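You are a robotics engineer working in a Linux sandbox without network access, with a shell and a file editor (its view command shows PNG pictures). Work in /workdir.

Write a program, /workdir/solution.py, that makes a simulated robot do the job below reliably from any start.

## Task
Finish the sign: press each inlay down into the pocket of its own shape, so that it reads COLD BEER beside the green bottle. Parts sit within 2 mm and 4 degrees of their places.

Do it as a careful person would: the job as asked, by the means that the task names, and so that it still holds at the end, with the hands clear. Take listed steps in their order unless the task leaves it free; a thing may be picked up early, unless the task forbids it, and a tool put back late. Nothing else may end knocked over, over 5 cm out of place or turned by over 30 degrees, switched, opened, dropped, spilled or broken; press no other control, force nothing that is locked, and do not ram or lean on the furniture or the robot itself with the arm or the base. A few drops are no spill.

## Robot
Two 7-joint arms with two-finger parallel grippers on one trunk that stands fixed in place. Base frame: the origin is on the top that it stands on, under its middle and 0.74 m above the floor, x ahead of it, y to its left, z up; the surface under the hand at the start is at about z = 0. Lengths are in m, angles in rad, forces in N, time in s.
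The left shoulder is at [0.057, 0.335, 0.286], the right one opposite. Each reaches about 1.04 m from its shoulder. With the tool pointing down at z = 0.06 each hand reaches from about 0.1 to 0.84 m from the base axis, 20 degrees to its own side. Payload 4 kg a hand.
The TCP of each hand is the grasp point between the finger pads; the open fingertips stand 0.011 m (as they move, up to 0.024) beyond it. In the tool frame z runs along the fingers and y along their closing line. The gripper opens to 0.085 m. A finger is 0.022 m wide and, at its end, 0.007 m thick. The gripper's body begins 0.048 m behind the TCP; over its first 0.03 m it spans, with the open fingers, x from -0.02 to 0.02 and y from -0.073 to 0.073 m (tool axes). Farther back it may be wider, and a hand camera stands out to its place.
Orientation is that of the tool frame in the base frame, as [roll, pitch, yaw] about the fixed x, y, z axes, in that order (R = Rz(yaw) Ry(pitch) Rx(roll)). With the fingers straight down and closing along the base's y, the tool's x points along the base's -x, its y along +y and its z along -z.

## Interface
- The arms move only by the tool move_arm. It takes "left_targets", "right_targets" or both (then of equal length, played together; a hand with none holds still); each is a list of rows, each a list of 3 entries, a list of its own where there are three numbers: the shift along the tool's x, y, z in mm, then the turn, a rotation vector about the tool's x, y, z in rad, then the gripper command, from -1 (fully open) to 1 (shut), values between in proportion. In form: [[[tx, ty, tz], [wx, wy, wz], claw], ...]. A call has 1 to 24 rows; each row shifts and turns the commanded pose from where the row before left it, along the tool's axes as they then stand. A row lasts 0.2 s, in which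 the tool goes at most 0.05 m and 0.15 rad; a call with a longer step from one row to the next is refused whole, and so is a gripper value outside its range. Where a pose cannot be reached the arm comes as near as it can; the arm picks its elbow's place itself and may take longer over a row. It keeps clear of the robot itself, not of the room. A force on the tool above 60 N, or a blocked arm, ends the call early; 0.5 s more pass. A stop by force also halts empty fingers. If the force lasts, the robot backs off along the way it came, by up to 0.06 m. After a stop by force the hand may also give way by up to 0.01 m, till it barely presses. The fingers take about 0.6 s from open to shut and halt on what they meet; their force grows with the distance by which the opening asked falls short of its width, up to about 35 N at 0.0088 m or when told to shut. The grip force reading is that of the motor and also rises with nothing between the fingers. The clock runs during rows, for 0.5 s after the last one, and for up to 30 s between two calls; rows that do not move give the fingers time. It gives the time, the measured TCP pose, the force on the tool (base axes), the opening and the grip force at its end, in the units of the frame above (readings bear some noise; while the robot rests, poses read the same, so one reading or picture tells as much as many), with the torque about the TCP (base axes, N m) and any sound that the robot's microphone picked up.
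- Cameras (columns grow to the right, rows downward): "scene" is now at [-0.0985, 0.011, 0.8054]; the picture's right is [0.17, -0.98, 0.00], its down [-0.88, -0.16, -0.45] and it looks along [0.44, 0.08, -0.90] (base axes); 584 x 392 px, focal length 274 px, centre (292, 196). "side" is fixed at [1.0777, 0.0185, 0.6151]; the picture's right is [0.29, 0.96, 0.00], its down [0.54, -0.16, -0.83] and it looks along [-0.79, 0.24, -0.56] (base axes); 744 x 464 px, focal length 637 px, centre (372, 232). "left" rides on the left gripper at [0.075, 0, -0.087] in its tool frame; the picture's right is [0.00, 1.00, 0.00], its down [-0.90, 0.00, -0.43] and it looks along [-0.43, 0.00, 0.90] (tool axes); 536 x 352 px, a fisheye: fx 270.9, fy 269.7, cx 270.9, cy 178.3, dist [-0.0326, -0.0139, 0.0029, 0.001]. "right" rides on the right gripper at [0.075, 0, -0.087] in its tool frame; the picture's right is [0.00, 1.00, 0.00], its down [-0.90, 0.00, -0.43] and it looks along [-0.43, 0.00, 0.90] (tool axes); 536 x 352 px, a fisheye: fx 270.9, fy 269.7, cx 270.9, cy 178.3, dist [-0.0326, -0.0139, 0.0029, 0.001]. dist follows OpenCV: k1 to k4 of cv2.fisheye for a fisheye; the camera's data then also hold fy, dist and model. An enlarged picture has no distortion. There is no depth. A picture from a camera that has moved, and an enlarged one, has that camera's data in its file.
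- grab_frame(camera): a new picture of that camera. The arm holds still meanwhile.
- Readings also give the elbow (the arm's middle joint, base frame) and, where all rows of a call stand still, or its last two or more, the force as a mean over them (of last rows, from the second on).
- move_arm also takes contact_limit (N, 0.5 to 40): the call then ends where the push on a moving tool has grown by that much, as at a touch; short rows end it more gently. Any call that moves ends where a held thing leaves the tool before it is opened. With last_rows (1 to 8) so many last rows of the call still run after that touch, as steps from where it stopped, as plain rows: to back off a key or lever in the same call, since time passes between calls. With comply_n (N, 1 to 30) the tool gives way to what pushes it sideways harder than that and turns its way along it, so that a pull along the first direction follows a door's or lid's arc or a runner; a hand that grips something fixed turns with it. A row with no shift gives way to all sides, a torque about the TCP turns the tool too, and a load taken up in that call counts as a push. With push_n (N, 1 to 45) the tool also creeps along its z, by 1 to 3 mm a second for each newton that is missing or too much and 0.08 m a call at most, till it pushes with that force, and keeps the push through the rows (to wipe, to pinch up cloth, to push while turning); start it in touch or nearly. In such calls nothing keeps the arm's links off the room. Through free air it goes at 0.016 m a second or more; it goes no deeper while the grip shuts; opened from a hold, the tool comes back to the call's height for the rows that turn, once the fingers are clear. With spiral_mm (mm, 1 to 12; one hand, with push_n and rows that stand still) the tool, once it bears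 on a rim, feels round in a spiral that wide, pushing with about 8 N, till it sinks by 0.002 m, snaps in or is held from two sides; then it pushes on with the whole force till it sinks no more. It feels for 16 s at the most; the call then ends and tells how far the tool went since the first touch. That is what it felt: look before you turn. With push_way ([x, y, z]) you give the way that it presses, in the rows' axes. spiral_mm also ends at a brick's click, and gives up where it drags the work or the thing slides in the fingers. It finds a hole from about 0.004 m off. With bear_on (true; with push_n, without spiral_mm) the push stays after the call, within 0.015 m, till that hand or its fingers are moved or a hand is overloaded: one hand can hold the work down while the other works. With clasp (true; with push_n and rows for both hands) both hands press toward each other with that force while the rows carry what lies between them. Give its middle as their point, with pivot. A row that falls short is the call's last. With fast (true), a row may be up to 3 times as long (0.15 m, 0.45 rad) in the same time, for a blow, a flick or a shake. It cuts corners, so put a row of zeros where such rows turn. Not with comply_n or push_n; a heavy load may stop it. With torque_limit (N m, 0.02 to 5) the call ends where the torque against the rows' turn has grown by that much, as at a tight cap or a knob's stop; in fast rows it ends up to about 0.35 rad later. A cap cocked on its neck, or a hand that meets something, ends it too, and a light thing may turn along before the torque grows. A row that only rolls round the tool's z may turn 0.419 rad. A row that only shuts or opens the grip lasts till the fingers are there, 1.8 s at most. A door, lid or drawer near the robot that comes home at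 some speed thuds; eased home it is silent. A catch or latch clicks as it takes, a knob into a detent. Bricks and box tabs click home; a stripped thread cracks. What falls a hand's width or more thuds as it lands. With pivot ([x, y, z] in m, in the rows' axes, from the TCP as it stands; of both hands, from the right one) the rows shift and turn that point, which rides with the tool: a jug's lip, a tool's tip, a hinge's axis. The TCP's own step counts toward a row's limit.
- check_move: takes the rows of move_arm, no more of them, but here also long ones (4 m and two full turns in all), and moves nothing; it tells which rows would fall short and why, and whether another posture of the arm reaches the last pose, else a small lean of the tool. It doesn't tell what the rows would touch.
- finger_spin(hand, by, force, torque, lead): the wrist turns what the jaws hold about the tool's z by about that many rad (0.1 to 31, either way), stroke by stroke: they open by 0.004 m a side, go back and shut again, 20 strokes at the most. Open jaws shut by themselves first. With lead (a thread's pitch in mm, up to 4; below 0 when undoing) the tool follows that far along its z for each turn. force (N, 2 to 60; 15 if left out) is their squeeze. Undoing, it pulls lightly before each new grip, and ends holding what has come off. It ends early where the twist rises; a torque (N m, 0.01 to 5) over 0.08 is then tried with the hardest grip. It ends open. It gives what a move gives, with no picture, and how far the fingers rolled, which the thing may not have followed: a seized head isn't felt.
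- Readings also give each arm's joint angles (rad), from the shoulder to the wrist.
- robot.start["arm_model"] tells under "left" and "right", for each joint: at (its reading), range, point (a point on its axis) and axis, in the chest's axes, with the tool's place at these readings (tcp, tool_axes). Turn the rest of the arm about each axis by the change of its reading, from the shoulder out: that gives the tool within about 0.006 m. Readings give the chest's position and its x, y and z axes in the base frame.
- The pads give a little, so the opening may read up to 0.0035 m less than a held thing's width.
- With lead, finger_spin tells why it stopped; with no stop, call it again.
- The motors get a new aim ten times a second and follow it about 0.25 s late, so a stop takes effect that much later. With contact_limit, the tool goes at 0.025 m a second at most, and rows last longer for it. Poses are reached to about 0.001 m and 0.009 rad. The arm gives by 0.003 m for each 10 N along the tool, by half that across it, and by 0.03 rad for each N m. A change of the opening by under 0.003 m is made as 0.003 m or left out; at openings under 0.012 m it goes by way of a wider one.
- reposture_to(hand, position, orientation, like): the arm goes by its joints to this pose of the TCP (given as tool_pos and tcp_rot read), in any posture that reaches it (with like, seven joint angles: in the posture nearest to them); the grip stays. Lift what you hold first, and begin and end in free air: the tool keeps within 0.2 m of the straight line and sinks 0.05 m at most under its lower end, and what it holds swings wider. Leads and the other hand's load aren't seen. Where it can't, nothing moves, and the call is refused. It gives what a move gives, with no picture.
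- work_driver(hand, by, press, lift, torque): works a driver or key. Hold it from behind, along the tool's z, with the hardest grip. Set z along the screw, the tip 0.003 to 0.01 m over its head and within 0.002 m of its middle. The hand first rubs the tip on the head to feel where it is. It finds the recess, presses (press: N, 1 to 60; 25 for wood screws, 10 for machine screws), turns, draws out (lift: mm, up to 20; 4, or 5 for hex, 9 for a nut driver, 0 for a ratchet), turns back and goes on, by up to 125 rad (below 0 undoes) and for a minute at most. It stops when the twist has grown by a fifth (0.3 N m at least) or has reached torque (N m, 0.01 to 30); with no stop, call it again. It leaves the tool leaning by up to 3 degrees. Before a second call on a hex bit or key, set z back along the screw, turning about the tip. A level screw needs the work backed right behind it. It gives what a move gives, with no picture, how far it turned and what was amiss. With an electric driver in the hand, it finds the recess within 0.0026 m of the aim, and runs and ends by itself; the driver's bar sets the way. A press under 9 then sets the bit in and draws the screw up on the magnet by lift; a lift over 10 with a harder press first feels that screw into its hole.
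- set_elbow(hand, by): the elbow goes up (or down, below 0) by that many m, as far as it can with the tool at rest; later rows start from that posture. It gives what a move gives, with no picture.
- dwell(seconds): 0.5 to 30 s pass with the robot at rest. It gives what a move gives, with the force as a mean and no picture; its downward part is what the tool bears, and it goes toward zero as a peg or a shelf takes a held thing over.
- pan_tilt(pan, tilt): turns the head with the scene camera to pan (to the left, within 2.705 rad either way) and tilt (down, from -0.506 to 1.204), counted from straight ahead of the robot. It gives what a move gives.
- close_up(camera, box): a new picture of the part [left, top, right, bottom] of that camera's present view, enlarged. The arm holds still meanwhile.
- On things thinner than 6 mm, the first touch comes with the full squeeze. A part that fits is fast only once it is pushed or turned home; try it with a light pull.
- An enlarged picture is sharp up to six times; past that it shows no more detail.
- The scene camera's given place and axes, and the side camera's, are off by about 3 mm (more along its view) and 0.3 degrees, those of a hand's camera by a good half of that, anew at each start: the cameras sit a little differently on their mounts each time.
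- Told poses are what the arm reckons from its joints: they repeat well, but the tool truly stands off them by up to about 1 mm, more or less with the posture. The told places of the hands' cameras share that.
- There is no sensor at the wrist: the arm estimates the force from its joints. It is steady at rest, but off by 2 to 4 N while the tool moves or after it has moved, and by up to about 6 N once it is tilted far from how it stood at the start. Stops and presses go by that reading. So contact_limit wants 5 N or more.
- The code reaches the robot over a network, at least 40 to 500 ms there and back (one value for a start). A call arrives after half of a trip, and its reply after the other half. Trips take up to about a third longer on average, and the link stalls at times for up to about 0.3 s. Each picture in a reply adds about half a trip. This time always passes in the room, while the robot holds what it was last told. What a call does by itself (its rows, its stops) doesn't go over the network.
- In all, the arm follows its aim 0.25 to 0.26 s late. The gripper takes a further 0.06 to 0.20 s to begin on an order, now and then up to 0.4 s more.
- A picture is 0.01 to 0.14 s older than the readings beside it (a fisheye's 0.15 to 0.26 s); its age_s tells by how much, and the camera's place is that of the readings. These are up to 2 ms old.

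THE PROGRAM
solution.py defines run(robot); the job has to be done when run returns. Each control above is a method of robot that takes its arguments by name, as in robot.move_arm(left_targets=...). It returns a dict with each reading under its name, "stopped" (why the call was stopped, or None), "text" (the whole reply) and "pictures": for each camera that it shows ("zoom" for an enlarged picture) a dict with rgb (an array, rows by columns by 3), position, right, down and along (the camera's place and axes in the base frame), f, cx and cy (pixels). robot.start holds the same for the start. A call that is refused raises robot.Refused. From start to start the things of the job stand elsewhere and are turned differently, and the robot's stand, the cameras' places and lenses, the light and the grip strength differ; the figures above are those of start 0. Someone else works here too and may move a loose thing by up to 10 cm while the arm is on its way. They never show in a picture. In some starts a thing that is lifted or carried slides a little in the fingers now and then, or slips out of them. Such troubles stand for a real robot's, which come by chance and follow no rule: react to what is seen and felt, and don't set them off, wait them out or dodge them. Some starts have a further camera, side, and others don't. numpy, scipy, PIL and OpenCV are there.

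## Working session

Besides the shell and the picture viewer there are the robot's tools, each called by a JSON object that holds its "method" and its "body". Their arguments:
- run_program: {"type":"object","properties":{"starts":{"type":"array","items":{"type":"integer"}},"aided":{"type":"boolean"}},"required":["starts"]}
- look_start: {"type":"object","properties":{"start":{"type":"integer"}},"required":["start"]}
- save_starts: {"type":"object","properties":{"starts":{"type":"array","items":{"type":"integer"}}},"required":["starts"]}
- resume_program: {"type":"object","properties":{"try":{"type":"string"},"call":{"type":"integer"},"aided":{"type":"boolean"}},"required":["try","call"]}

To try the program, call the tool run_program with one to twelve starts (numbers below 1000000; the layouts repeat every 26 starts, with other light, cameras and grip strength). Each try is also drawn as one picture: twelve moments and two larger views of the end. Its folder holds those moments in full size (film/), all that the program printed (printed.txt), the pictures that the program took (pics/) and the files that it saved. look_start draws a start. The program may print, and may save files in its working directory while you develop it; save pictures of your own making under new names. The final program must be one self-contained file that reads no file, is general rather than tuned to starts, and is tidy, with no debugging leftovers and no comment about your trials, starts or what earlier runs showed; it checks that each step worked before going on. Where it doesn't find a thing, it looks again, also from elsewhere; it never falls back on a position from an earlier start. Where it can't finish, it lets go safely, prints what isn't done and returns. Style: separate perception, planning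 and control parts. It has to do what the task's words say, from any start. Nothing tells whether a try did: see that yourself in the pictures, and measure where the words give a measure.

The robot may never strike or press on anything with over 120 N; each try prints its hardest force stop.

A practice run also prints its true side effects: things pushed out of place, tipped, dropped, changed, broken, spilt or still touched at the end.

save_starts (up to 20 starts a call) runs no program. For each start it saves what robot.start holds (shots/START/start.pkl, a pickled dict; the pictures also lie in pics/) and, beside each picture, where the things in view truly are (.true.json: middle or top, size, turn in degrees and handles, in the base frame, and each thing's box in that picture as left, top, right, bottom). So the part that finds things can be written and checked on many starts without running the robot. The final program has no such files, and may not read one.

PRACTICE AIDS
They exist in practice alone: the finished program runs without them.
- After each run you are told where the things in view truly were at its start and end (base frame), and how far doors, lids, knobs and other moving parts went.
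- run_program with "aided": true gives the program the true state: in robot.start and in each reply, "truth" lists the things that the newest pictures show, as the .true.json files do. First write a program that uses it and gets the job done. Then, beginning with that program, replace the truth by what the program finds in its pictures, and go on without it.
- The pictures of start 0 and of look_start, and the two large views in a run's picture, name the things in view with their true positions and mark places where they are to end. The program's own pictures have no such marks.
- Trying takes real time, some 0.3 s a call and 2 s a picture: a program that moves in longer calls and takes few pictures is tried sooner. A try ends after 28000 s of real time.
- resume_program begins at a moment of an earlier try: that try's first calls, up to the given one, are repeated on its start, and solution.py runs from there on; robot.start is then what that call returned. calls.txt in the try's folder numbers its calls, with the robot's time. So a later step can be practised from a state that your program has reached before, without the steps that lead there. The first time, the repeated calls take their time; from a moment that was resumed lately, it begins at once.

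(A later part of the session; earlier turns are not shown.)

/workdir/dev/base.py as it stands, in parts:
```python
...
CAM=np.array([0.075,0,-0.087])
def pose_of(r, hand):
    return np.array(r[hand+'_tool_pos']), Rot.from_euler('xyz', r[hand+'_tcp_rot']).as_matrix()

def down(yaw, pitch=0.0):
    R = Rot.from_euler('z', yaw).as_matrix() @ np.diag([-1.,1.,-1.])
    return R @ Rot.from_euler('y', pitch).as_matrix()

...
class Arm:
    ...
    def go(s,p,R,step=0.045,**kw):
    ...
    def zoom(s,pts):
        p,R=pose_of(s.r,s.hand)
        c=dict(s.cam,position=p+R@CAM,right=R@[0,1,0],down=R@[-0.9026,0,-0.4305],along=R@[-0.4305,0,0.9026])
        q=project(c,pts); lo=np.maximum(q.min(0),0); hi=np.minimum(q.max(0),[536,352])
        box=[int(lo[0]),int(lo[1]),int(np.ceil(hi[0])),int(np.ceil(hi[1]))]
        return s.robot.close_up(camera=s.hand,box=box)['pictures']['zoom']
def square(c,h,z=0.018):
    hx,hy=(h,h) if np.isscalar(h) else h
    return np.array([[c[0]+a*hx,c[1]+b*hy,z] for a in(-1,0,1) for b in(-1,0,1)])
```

View /workdir/m1.png

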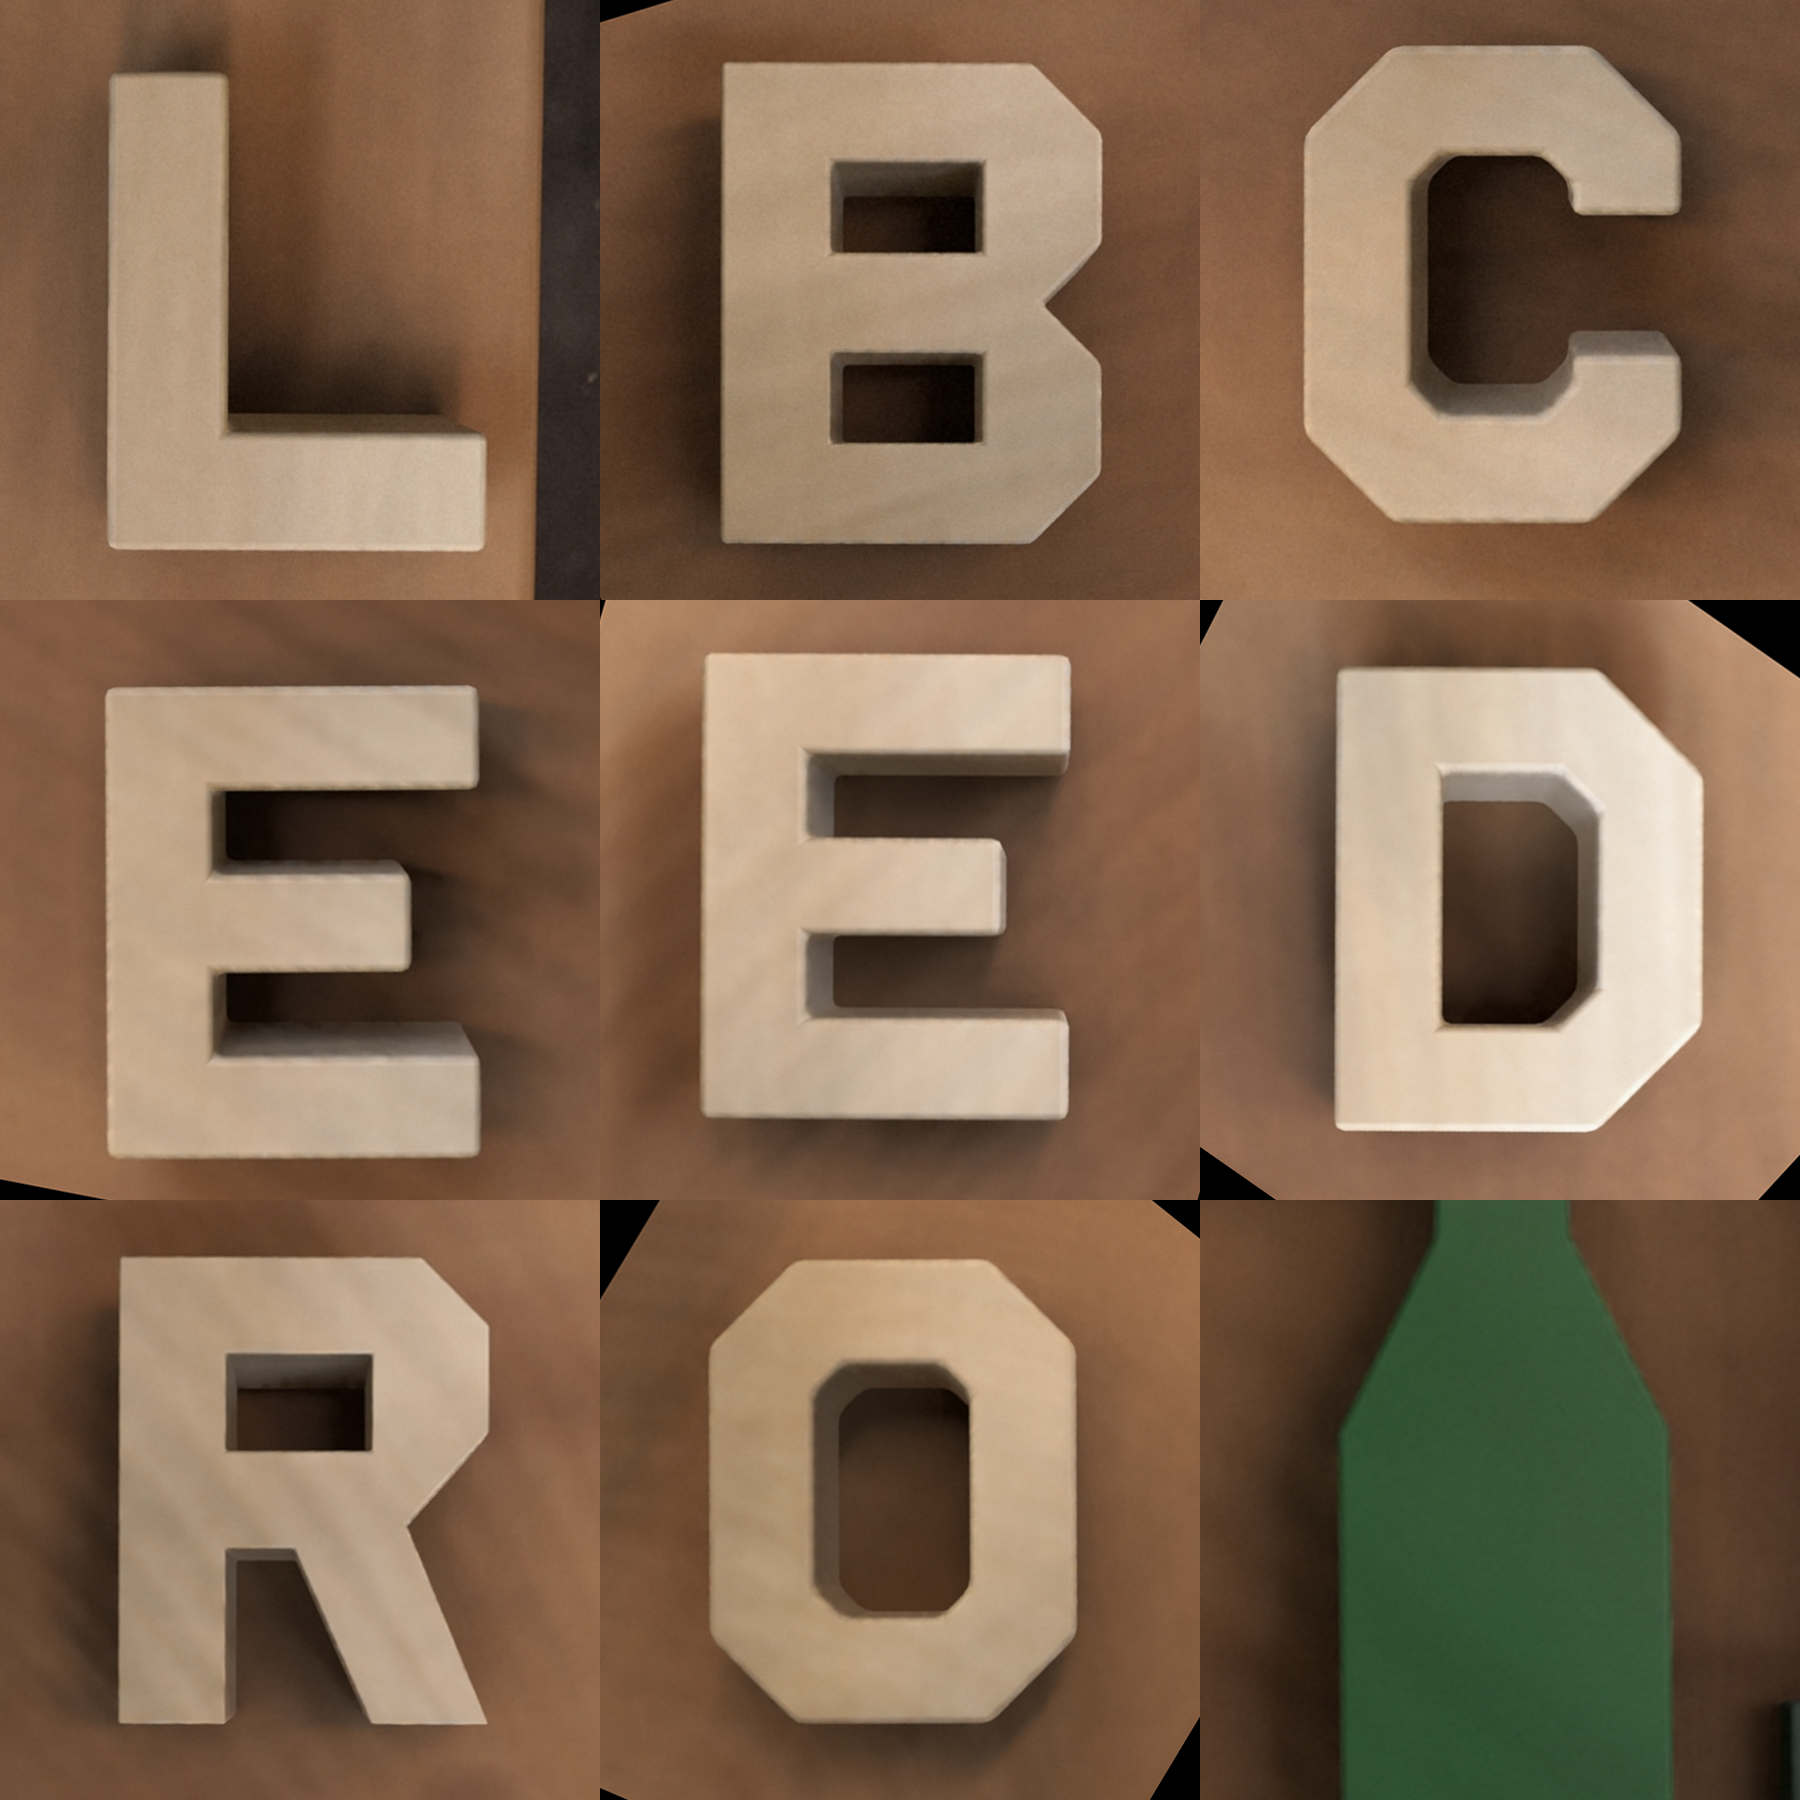

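View /workdir/m2.png

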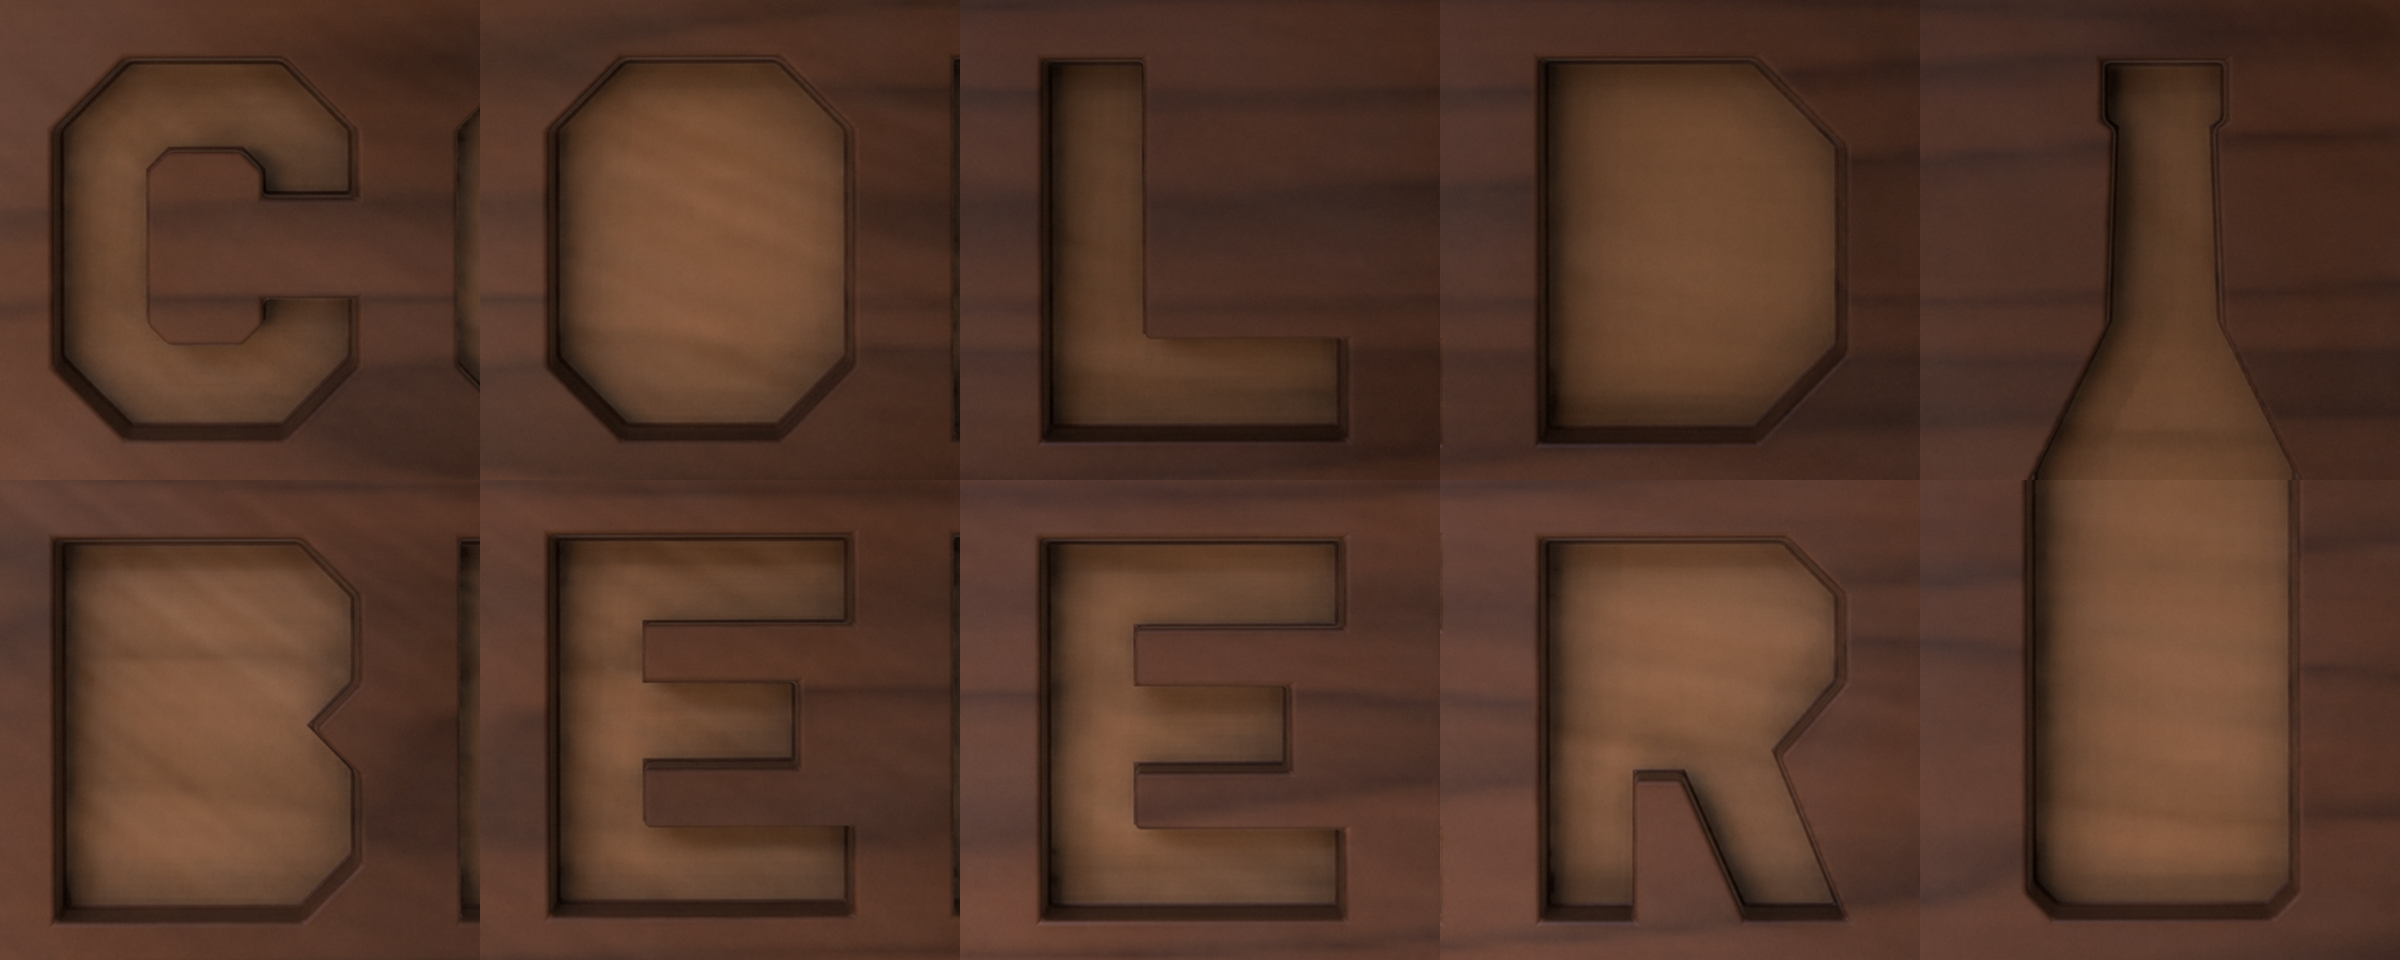

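View /workdir/m0.png

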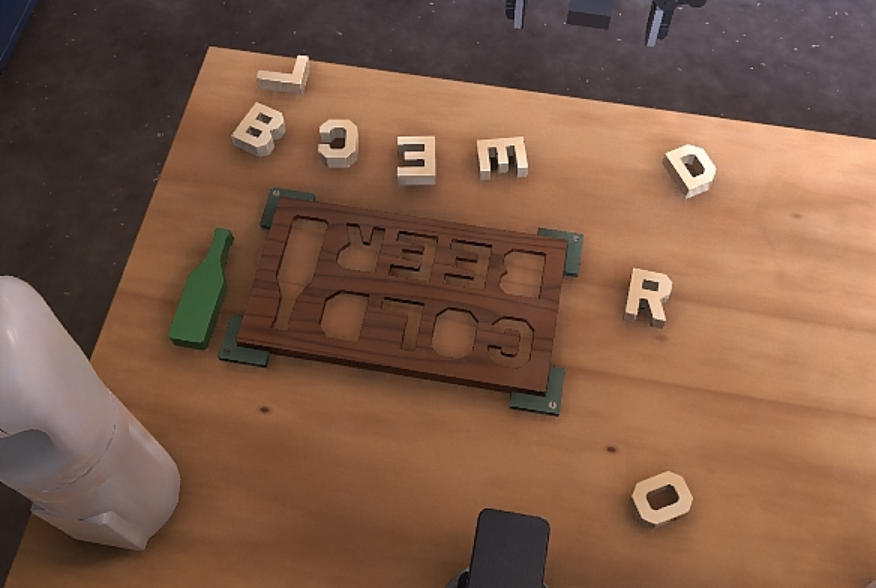

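```bash
cd /workdir; cat dev/base.py > solution.py; cat >> solution.py <<'EOF'

def run(robot):
    a=Arm(robot,'right'); h='right'
    log=[]
    def snap(tag,pts):
        log.append((tag,a.zoom(pts),a.r['text']))
    a.go([0.33,0.13,0.10],down(0))
    # rim profile
    a.go([0.321+0.075,0.13,0.04],down(0)); snap('top',square([0.321,0.125],0.015))
    snap('top2',square([0.34,0.115],0.012))
    a.go([0.335,0.13,0.04],down(0)); snap('obl',square([0.338,0.115],0.012)); snap('oblall',square([0.321,0.13],0.035))
    # many views of the board
    for yaw in (0,-1.0,-1.5708,-3.1,1.0):
        for z in (0.05,0.14):
            for c in ([0.285,0.06],[0.285,0.19]):
                R=down(yaw)
                p=np.array([c[0],c[1],z])-0.6*R@CAM*[1,1,0]
                if abs(yaw+3.1)<0.01 and np.linalg.norm(Rot.from_matrix(a.R.T@R).as_rotvec())>2: pass
                if yaw==1.0 and a.R[0,0]>0: a.go(a.p,down(-1.5)); a.go(a.p,down(0))
                a.go(p,R)
                snap('board',square(c,0.062 if z<0.1 else 0.09))
    a.go([0.30,0.10,0.06],down(0))
    # small steps
    for d in ([0,0,0],[.2,0,0],[.2,0,0],[.2,0,0],[.5,0,0],[-.5,0,0],[-.5,0,0],[0,.3,0],[0,.3,0],[0,-.3,0],[0,-.3,0],[0,0,.3],[0,0,-.3],[0,0,-10],[0,0,10],[0,0,0]):
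        r=a.go(a.p+np.array(d)/1000,a.R)
        print(d,np.round((pose_of(r,h)[0]-[0.3,0.1,0.06])*1000,2),np.round((a.p-[0.3,0.1,0.06])*1000,2),r[h+'_tcp_rot'],r[h+'_contact_force'],r['clock'])
    for w in (0.004,0.004,0.004,-0.004,-0.004,-0.004):
        r=a.go(a.p,Rot.from_euler('z',w).as_matrix()@a.R)
        print(w,np.round((pose_of(r,h)[0]-[0.3,0.1,0.06])*1000,2),r[h+'_tcp_rot'])
    for c in (-0.8,-0.6,-0.4,-0.2,0,0.2,0.4,0.6,0.8,1):
        a.claw=c; r=a.go(a.p,a.R); print(c,r[h+'_finger_gap'],r[h+'_grasp_force'],r['clock'])
        if c in(-0.2,1): log.append(('fingers',robot.grab_frame(camera=h)['pictures'][h],r['text']))
    x=robot.check_move(right_targets=[[[0,0,-50],[0,0,0],-1],[[-500,0,0],[0,0,0],-1]])
    print(x)
    x=robot.check_move(right_targets=[[[0,0,-50],[0,0,0],-1],[[0,0,0],[0,0,-3],-1]])
    print(x)
    x=robot.check_move(right_targets=[[[0,0,-50],[0,0,0],-1],[[220,-100,0],[0,0,0],-1]])
    print(x)
    x=robot.check_move(right_targets=[[[0,0,-50],[0,0,0],-1],[[0,0,0],[0,0,4],-1]])
    print(x)
    pickle.dump(log,open('log.pkl','wb'))
EOF
```

```text
(no output)
```

{"method": "run_program", "body": {"starts": [0]}}

```text
start 0: the program ran to its end; ended at 80 s after 88 calls; force stops 0; side effects: none; picture: runs/004_start0/film.png
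truly, at the start (base frame, m): letter-c inlay middle [0.441, 0.232, 0.009], turned 100.0 degrees; letter-o inlay middle [0.13, -0.121, 0.009], turned -149.0 degrees; letter-l inlay middle [0.52, 0.311, 0.009], turned 1.0 degrees; letter-d inlay middle [0.471, -0.124, 0.009], turned -55.0 degrees; letter-b inlay middle [0.443, 0.314, 0.009], turned -107.0 degrees; letter-e inlay middle [0.451, 0.065, 0.009], turned -164.0 degrees; letter-e inlay middle [0.434, 0.15, 0.009], turned 101.0 degrees; letter-r inlay middle [0.319, -0.094, 0.009], turned -93.0 degrees; bottle-shaped inlay middle [0.259, 0.317, 0.009], turned -91.0 degrees; sign board middle [0.285, 0.13, 0.009], turned 90.0 degrees
truly, at the end (base frame, m): letter-c inlay middle [0.441, 0.232, 0.009], turned 100.0 degrees; letter-o inlay middle [0.13, -0.121, 0.009], turned -149.0 degrees; letter-l inlay middle [0.52, 0.311, 0.009], turned 1.0 degrees; letter-d inlay middle [0.471, -0.124, 0.009], turned -55.0 degrees; letter-b inlay middle [0.443, 0.314, 0.009], turned -107.0 degrees; letter-e inlay middle [0.451, 0.065, 0.009], turned -164.0 degrees; letter-e inlay middle [0.434, 0.15, 0.009], turned 101.0 degrees; letter-r inlay middle [0.319, -0.094, 0.009], turned -93.0 degrees; bottle-shaped inlay middle [0.259, 0.317, 0.009], turned -91.0 degrees; sign board middle [0.285, 0.13, 0.009], turned 90.0 degrees
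0.4, -0.1, -0.2] 57.7
[0, -0.3, 0] [ 0.2 -0.3 -0.1] [0.1 0.3 0. ] [-3.14, 0.002, 3.14] [-0.5, 0.5, -0.3] 58.5
[0, -0.3, 0] [ 0.2 -0.2  0. ] [0.1 0.  0. ] [-3.14, 0.002, 3.14] [-0.5, 0.4, -0.3] 59.4
[0, 0, 0.3] [ 0.1 -0.2  0. ] [0.1 0.  0.3] [-3.14, 0.002, 3.14] [-0.5, 0.5, -0.3] 60.2
[0, 0, -0.3] [ 0.2 -0.2  0. ] [0.1 0.  0. ] [-3.14, 0.002, 3.14] [-0.5, 0.4, -0.3] 61.0
[0, 0, -10] [ 0.  -0.5 -9.7] [  0.1   0.  -10. ] [-3.138, 0.0, 3.14] [-0.5, 0.1, 1.4] 61.8
[0, 0, 10] [ 0.1 -0.1  0.7] [0.1 0.  0. ] [-3.14, 0.002, 3.14] [0.1, 0.7, 0.1] 62.6
[0, 0, 0] [ 0.4 -0.6  0.3] [0.1 0.  0. ] [-3.14, 0.002, 3.14] [0.1, 0.7, 0.4] 63.4
0.004 [ 0.4 -0.5  0.4] [-3.14, 0.002, 3.14]
0.004 [ 0.5 -0.6  0.4] [-3.14, 0.001, -3.135]
0.004 [ 0.4 -0.5  0.3] [-3.14, 0.001, -3.135]
-0.004 [ 0.4 -0.5  0.4] [-3.14, 0.001, -3.135]
-0.004 [ 0.4 -0.5  0.4] [-3.14, 0.001, -3.135]
-0.004 [ 0.3 -0.5  0.3] [-3.14, 0.002, 3.14]
-0.8 0.0772 0.2 69.4
-0.6 0.0683 0.1 70.4
-0.4 0.0591 0.1 71.5
-0.2 0.0512 0.1 72.5
0 0.0422 0.0 74.1
0.2 0.0343 0.1 75.1
0.4 0.0251 0.1 76.2
0.6 0.0172 0.1 77.2
0.8 0.0083 0.0 78.2
1 0.0 28.8 79.2
{'stopped': None, 'text': 'right hand would fall short: row 2 (row 2: joint 4 at its end (1 is at the shoulder); short by 0.156 m and 0.0 rad; no clear posture reaches the last pose from here)', 'right hand would fall short': 'row 2 (row 2: joint 4 at its end (1 is at the shoulder); short by 0.156 m and 0.0 rad; no clear posture reaches the last pose from here)', 'pictures': {}}
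{'stopped': None, 'text': 'right hand would fall short: row 2 (row 2: joint 6, 7 at its end (1 is at the shoulder); short by 0.001 m and 0.995 rad; another posture of the arm reaches the last pose)', 'right hand would fall short': 'row 2 (row 2: joint 6, 7 at its end (1 is at the shoulder); short by 0.001 m and 0.995 rad; another posture of the arm reaches the last pose)', 'pictures': {}}
{'stopped': None, 'text': "right hand would fall short: row 2 (row 2: the arm would meet the robot's body; short by 0.009 m and 0.0 rad; no clear posture reaches the last pose from here; it does with the tool turned by [-0.192, 0.192, 0.0] rad about the base axes)", 'right hand would fall short': "row 2 (row 2: the arm would meet the robot's body; short by 0.009 m and 0.0 rad; no clear posture reaches the last pose from here; it does with the tool turned by [-0.192, 0.192, 0.0] rad about the base axes)", 'pictures': {}}
{'stopped': None, 'text': 'every row is in reach', 'every row is in reach': '', 'pictures': {}}
```

```bash
cd /workdir; cat runs/004_start0/printed.txt | head -40; python3 -c "
import pickle,cv2,numpy as np
L=pickle.load(open('runs/004_start0/log.pkl','rb'))
for t,p,r in L: print(t,p['f'],p['cx'],p['cy'],p['position'],p['along'])
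ims=[cv2.resize(p['rgb'][:,:,::-1],None,fx=1.5,fy=1.5) for t,p,r in L[:4]]
cv2.imwrite('m1.png',np.clip(np.vstack([np.hstack(ims[:2]),np.hstack(ims[2:4])])*1.7,0,255))
cv2.imwrite('m2.png',cv2.resize(np.hstack([p['rgb'][:,:,::-1] for t,p,r in L[-2:]]),None,fx=1.5,fy=1.5))
"
```

```text
[0, 0, 0] [ 0.1 -0.4  0.5] [0. 0. 0.] [-3.14, 0.002, 3.14] [-0.4, 0.9, 0.4] 51.1
[0.2, 0, 0] [ 0.1 -0.4  0.5] [0.2 0.  0. ] [-3.14, 0.002, 3.14] [-0.4, 0.9, 0.4] 51.9
[0.2, 0, 0] [ 0.1 -0.4  0.5] [0.4 0.  0. ] [-3.14, 0.002, 3.14] [-0.4, 0.9, 0.4] 52.7
[0.2, 0, 0] [ 0.1 -0.4  0.5] [0.6 0.  0. ] [-3.14, 0.002, 3.14] [-0.4, 0.9, 0.4] 53.6
[0.5, 0, 0] [ 1.2 -0.2  0.2] [1.1 0.  0. ] [-3.14, 0.002, 3.14] [-0.6, 0.2, 0.2] 54.4
[-0.5, 0, 0] [ 1.1 -0.2  0.2] [0.6 0.  0. ] [-3.14, 0.002, 3.14] [-0.6, 0.2, 0.2] 55.2
[-0.5, 0, 0] [-0.1 -0.3  0.3] [0.1 0.  0. ] [-3.14, 0.002, 3.14] [-0.2, 0.2, 0.3] 56.1
[0, 0.3, 0] [ 0.  -0.3  0.3] [0.1 0.3 0. ] [-3.14, 0.002, 3.14] [-0.2, 0.2, 0.2] 56.9
[0, 0.3, 0] [-0.3  0.8  0.3] [0.1 0.6 0. ] [-3.14, 0.002, 3.14] [-0.4, -0.1, -0.2] 57.7
[0, -0.3, 0] [ 0.2 -0.3 -0.1] [0.1 0.3 0. ] [-3.14, 0.002, 3.14] [-0.5, 0.5, -0.3] 58.5
[0, -0.3, 0] [ 0.2 -0.2  0. ] [0.1 0.  0. ] [-3.14, 0.002, 3.14] [-0.5, 0.4, -0.3] 59.4
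[0, 0, 0.3] [ 0.1 -0.2  0. ] [0.1 0.  0.3] [-3.14, 0.002, 3.14] [-0.5, 0.5, -0.3] 60.2
[0, 0, -0.3] [ 0.2 -0.2  0. ] [0.1 0.  0. ] [-3.14, 0.002, 3.14] [-0.5, 0.4, -0.3] 61.0
[0, 0, -10] [ 0.  -0.5 -9.7] [  0.1   0.  -10. ] [-3.138, 0.0, 3.14] [-0.5, 0.1, 1.4] 61.8
[0, 0, 10] [ 0.1 -0.1  0.7] [0.1 0.  0. ] [-3.14, 0.002, 3.14] [0.1, 0.7, 0.1] 62.6
[0, 0, 0] [ 0.4 -0.6  0.3] [0.1 0.  0. ] [-3.14, 0.002, 3.14] [0.1, 0.7, 0.4] 63.4
0.004 [ 0.4 -0.5  0.4] [-3.14, 0.002, 3.14]
0.004 [ 0.5 -0.6  0.4] [-3.14, 0.001, -3.135]
0.004 [ 0.4 -0.5  0.3] [-3.14, 0.001, -3.135]
-0.004 [ 0.4 -0.5  0.4] [-3.14, 0.001, -3.135]
-0.004 [ 0.4 -0.5  0.4] [-3.14, 0.001, -3.135]
-0.004 [ 0.3 -0.5  0.3] [-3.14, 0.002, 3.14]
-0.8 0.0772 0.2 69.4
-0.6 0.0683 0.1 70.4
-0.4 0.0591 0.1 71.5
-0.2 0.0512 0.1 72.5
0 0.0422 0.0 74.1
0.2 0.0343 0.1 75.1
0.4 0.0251 0.1 76.2
0.6 0.0172 0.1 77.2
0.8 0.0083 0.0 78.2
1 0.0 28.8 79.2
{'stopped': None, 'text': 'right hand would fall short: row 2 (row 2: joint 4 at its end (1 is at the shoulder); short by 0.156 m and 0.0 rad; no clear posture reaches the last pose from here)', 'right hand would fall short': 'row 2 (row 2: joint 4 at its end (1 is at the shoulder); short by 0.156 m and 0.0 rad; no clear posture reaches the last pose from here)', 'pictures': {}}
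{'stopped': None, 'text': 'right hand would fall short: row 2 (row 2: joint 6, 7 at its end (1 is at the shoulder); short by 0.001 m and 0.995 rad; another posture of the arm reaches the last pose)', 'right hand would fall short': 'row 2 (row 2: joint 6, 7 at its end (1 is at the shoulder); short by 0.001 m and 0.995 rad; another posture of the arm reaches the last pose)', 'pictures': {}}
{'stopped': None, 'text': "right hand would fall short: row 2 (row 2: the arm would meet the robot's body; short by 0.009 m and 0.0 rad; no clear posture reaches the last pose from here; it does with the tool turned by [-0.192, 0.192, 0.0] rad about the base axes)", 'right hand would fall short': "row 2 (row 2: the arm would meet the robot's body; short by 0.009 m and 0.0 rad; no clear posture reaches the last pose from here; it does with the tool turned by [-0.192, 0.192, 0.0] rad about the base axes)", 'pictures': {}}
{'stopped': None, 'text': 'every row is in reach', 'every row is in reach': '', 'pictures': {}}
top 1500.4 352.0 998.1 [0.3215 0.1295 0.1266] [ 0.4292  0.     -0.9032]
top2 1999.5 564.9 836.9 [0.3214 0.1295 0.1268] [ 4.303e-01  8.000e-04 -9.027e-01]
obl 1999.5 496.7 -88.4 [0.2594 0.1295 0.127 ] [ 0.4325  0.0021 -0.9017]
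oblall 824.2 265.7 236.4 [0.2597 0.1294 0.1268] [ 0.4313  0.0015 -0.9022]
board 394.2 266.2 400.4 [0.2549 0.0592 0.1367] [ 0.4309  0.0017 -0.9024]
board 392.3 267.5 398.9 [0.2551 0.1904 0.1366] [ 4.303e-01 -6.000e-04 -9.028e-01]
board 485.3 270.5 460.5 [0.2553 0.0589 0.2272] [ 0.4315  0.004  -0.9022]
board 482.7 266.1 459.5 [0.2546 0.1895 0.2265] [ 0.4296 -0.0016 -0.903 ]
board 298.3 255.2 357.9 [0.2685 0.0848 0.1373] [ 0.2371 -0.3592 -0.9026]
board 296.7 251.5 357.4 [0.2678 0.2146 0.1369] [ 0.2382 -0.3604 -0.9018]
board 356.2 257.4 397.7 [0.2694 0.0846 0.227 ] [ 0.2301 -0.3638 -0.9026]
board 354.6 256.2 396.7 [0.2682 0.2156 0.2257] [ 0.2303 -0.3671 -0.9012]
board 394.2 263.7 401.6 [0.285  0.0888 0.137 ] [-6.000e-04 -4.313e-01 -9.022e-01]
board 390.4 266.2 399.5 [0.2846 0.2203 0.1367] [ 6.000e-04 -4.328e-01 -9.015e-01]
board 485.3 264.7 460.5 [0.2845 0.0891 0.2268] [-1.000e-04 -4.284e-01 -9.036e-01]
board 482.7 266.1 459.5 [0.2846 0.2198 0.2266] [-2.000e-04 -4.318e-01 -9.020e-01]
board 392.3 262.4 400.4 [0.3148 0.0595 0.1364] [-0.4307 -0.0138 -0.9023]
board 396.1 262.4 401.4 [0.3147 0.1908 0.1368] [-0.4279 -0.0231 -0.9036]
board 480.1 261.8 457.3 [0.3156 0.0605 0.2271] [-0.4284 -0.0202 -0.9033]
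board 482.7 260.3 458.3 [0.3144 0.1908 0.2272] [-0.4285 -0.02   -0.9034]
board 299.6 281.2 356.8 [0.268  0.0335 0.1373] [ 0.2327  0.3615 -0.9028]
board 299.7 278.7 356.4 [0.2683 0.1639 0.1369] [ 0.2326  0.3578 -0.9044]
board 354.6 276.5 396.2 [0.268  0.0349 0.2264] [ 0.2338  0.3606 -0.903 ]
board 359.7 275.2 397.4 [0.2686 0.164  0.228 ] [ 0.2339  0.3607 -0.9029]
fingers 270.9 270.9 178.3 [0.2252 0.0998 0.1468] [ 0.4318 -0.0031 -0.902 ]
fingers 270.9 270.9 178.3 [0.2252 0.0998 0.1468] [ 0.4318 -0.0031 -0.902 ][ WARN:0@0.224] global loadsave.cpp:1063 imwrite_ Unsupported depth image for selected encoder is fallbacked to CV_8U.
```

View /workdir/m1.png

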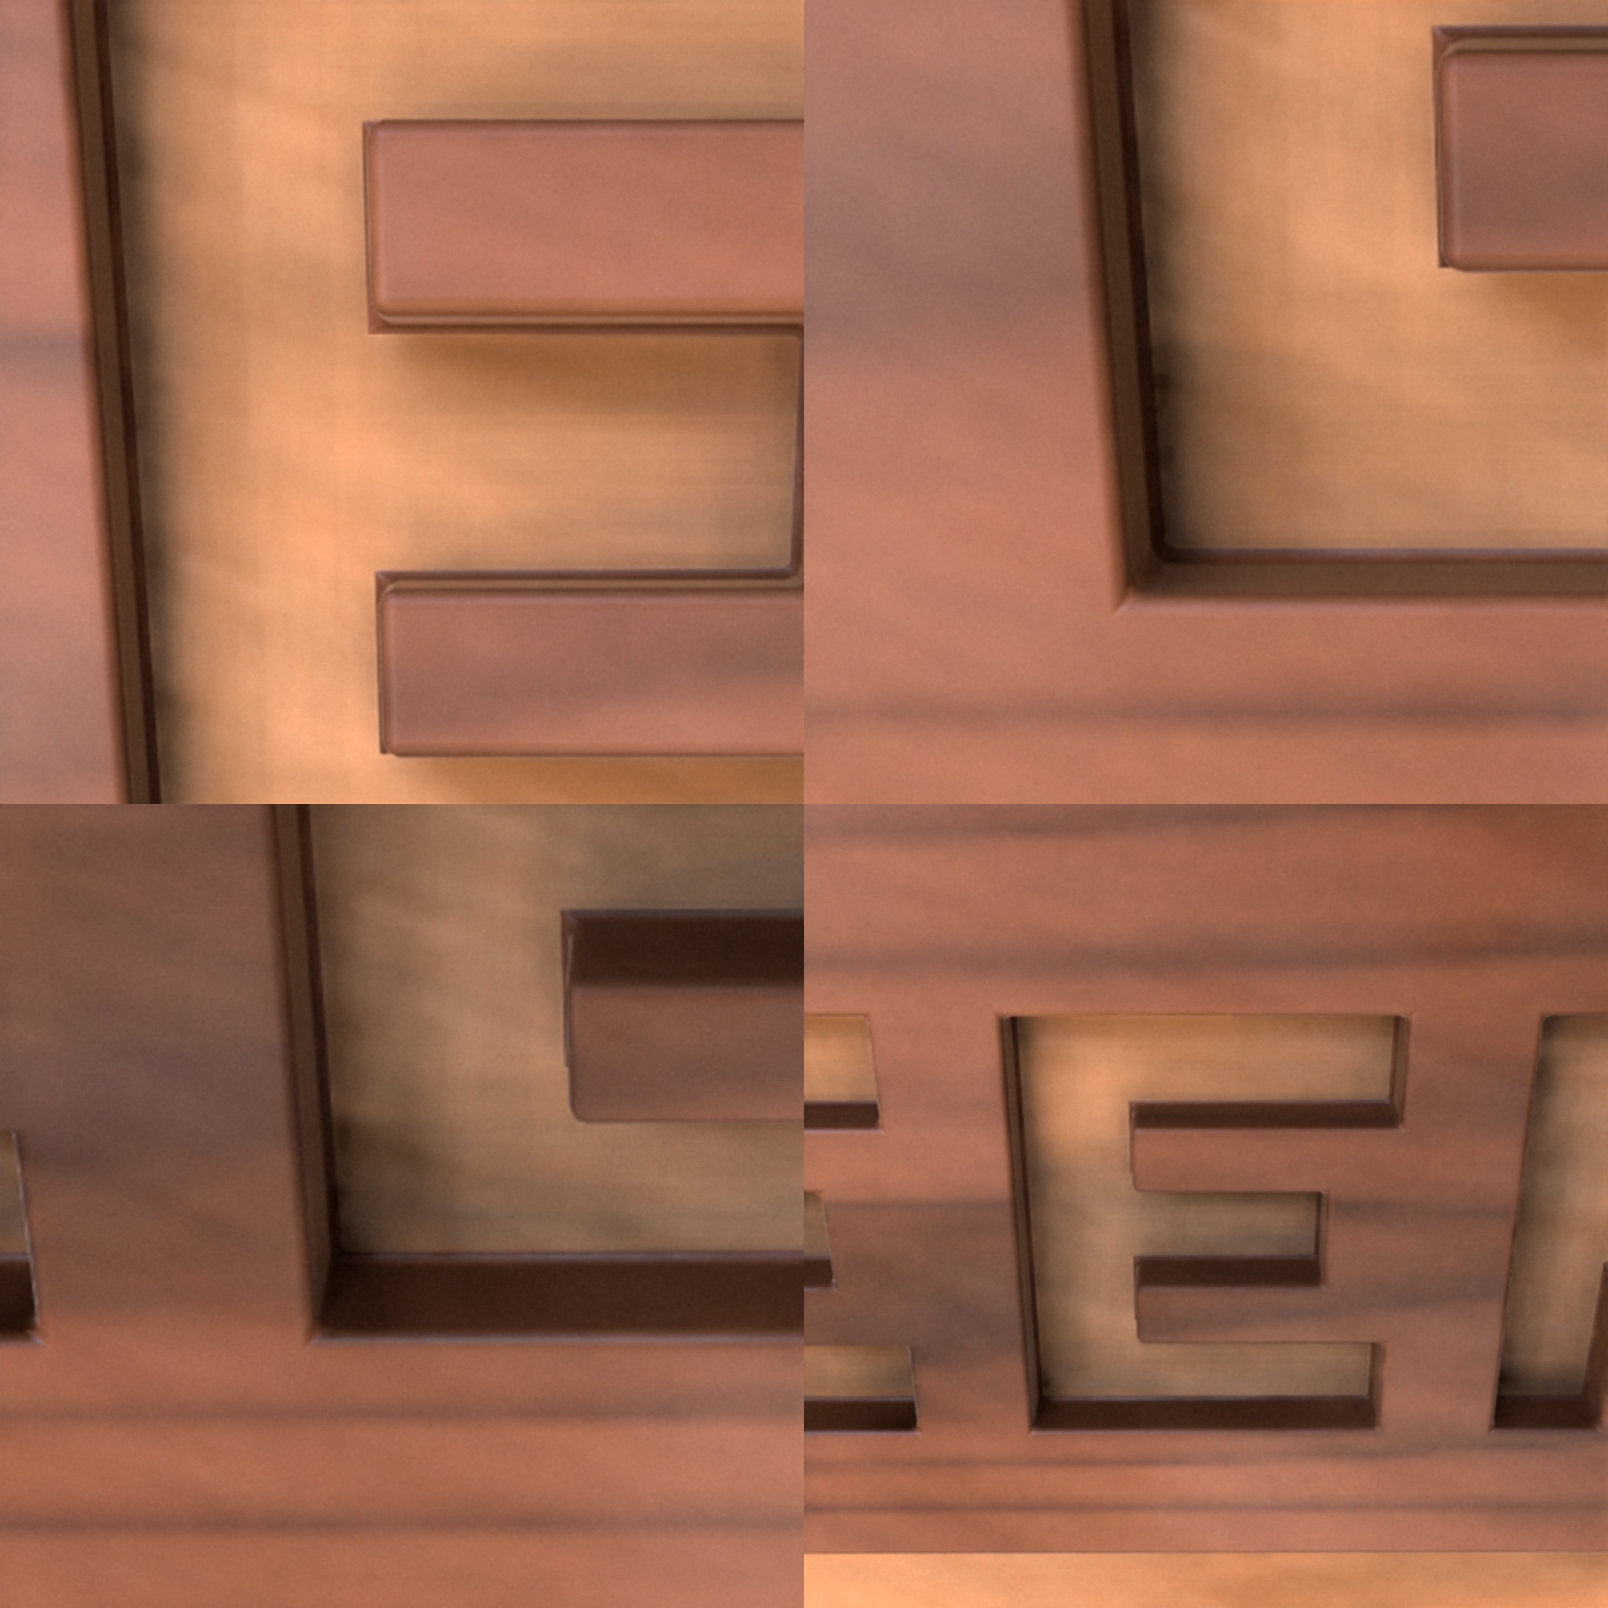

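View /workdir/m2.png

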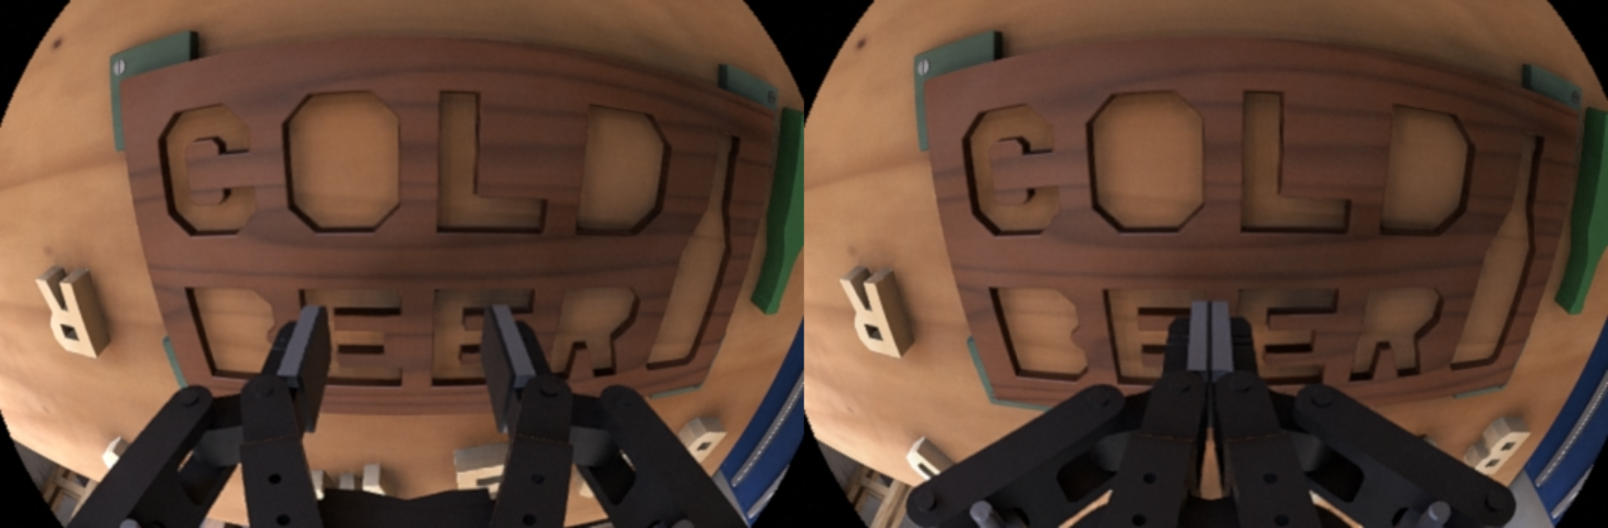

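```bash
cd /workdir; python3 - <<'EOF'
import pickle,numpy as np,sys
sys.path.insert(0,'dev')
from base import *
np.set_printoptions(precision=4,suppress=True)
for s in range(13):
    d=pickle.load(open(f'shots/{s}/start.pkl','rb'))
    o=[]
    for h in('left','right'):
        p,R=pose_of(d,h); c=d['pictures'][h]
        o+= [R.T@(c['position']-p),R.T@c['along']]
    print(s,*o)
import cv2
ims=[cv2.imread(f'shots/{s}/pics/000_side.png') for s in (3,6,7,10)]
cv2.imwrite('m1.png',np.vstack([np.hstack(ims[:2]),np.hstack(ims[2:])]))
EOF
```

```text
0 [ 0.0755  0.0009 -0.087 ] [-0.4307  0.0002  0.9025] [ 0.0747 -0.     -0.0871] [-0.4304 -0.0016  0.9027]
1 [ 0.0762  0.0009 -0.087 ] [-0.4313 -0.0008  0.9021] [ 0.0748  0.0001 -0.0866] [-0.4307  0.0006  0.9025]
2 [ 0.0755 -0.0013 -0.0868] [-0.4315 -0.0018  0.9022] [ 0.0752  0.0005 -0.0867] [-0.4313 -0.0017  0.9022]
3 [ 0.076  -0.0005 -0.0869] [-0.4308  0.001   0.9024] [ 0.0749  0.0001 -0.0865] [-0.4306  0.0019  0.9025]
4 [ 0.0755  0.0011 -0.087 ] [-0.4313  0.0003  0.9022] [ 0.0753 -0.0003 -0.0865] [-0.4323 -0.0005  0.9017]
5 [ 0.075   0.0011 -0.087 ] [-0.4305  0.0024  0.9026] [ 0.075  -0.0004 -0.0868] [-0.4298  0.002   0.903 ]
6 [ 0.0754 -0.0011 -0.087 ] [-0.4315 -0.0007  0.9021] [ 0.0751  0.0004 -0.087 ] [-0.4315  0.0004  0.9021]
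7 [ 0.0764 -0.0005 -0.0869] [-0.4298  0.0003  0.9029] [ 0.0748  0.0003 -0.0866] [-0.4296 -0.0001  0.903 ]
8 [ 0.0754 -0.001  -0.0867] [-0.4307 -0.0013  0.9024] [ 0.075   0.0002 -0.0866] [-0.4303 -0.0001  0.9027]
9 [ 0.074   0.0007 -0.0869] [-0.4298  0.0006  0.9029] [ 0.0753 -0.0001 -0.0865] [-0.4308 -0.0005  0.9024]
10 [ 0.0743  0.0013 -0.0866] [-0.431  -0.0016  0.9023] [ 0.0749 -0.0004 -0.0865] [-0.4315  0.0002  0.9021]
11 [ 0.0754 -0.0012 -0.0871] [-0.4297 -0.0012  0.903 ] [ 0.0751  0.0005 -0.0868] [-0.4299 -0.0003  0.9029]
12 [ 0.0737 -0.0004 -0.0868] [-0.4287  0.0011  0.9034] [ 0.0753  0.0001 -0.0868] [-0.4281 -0.0001  0.9037]
```

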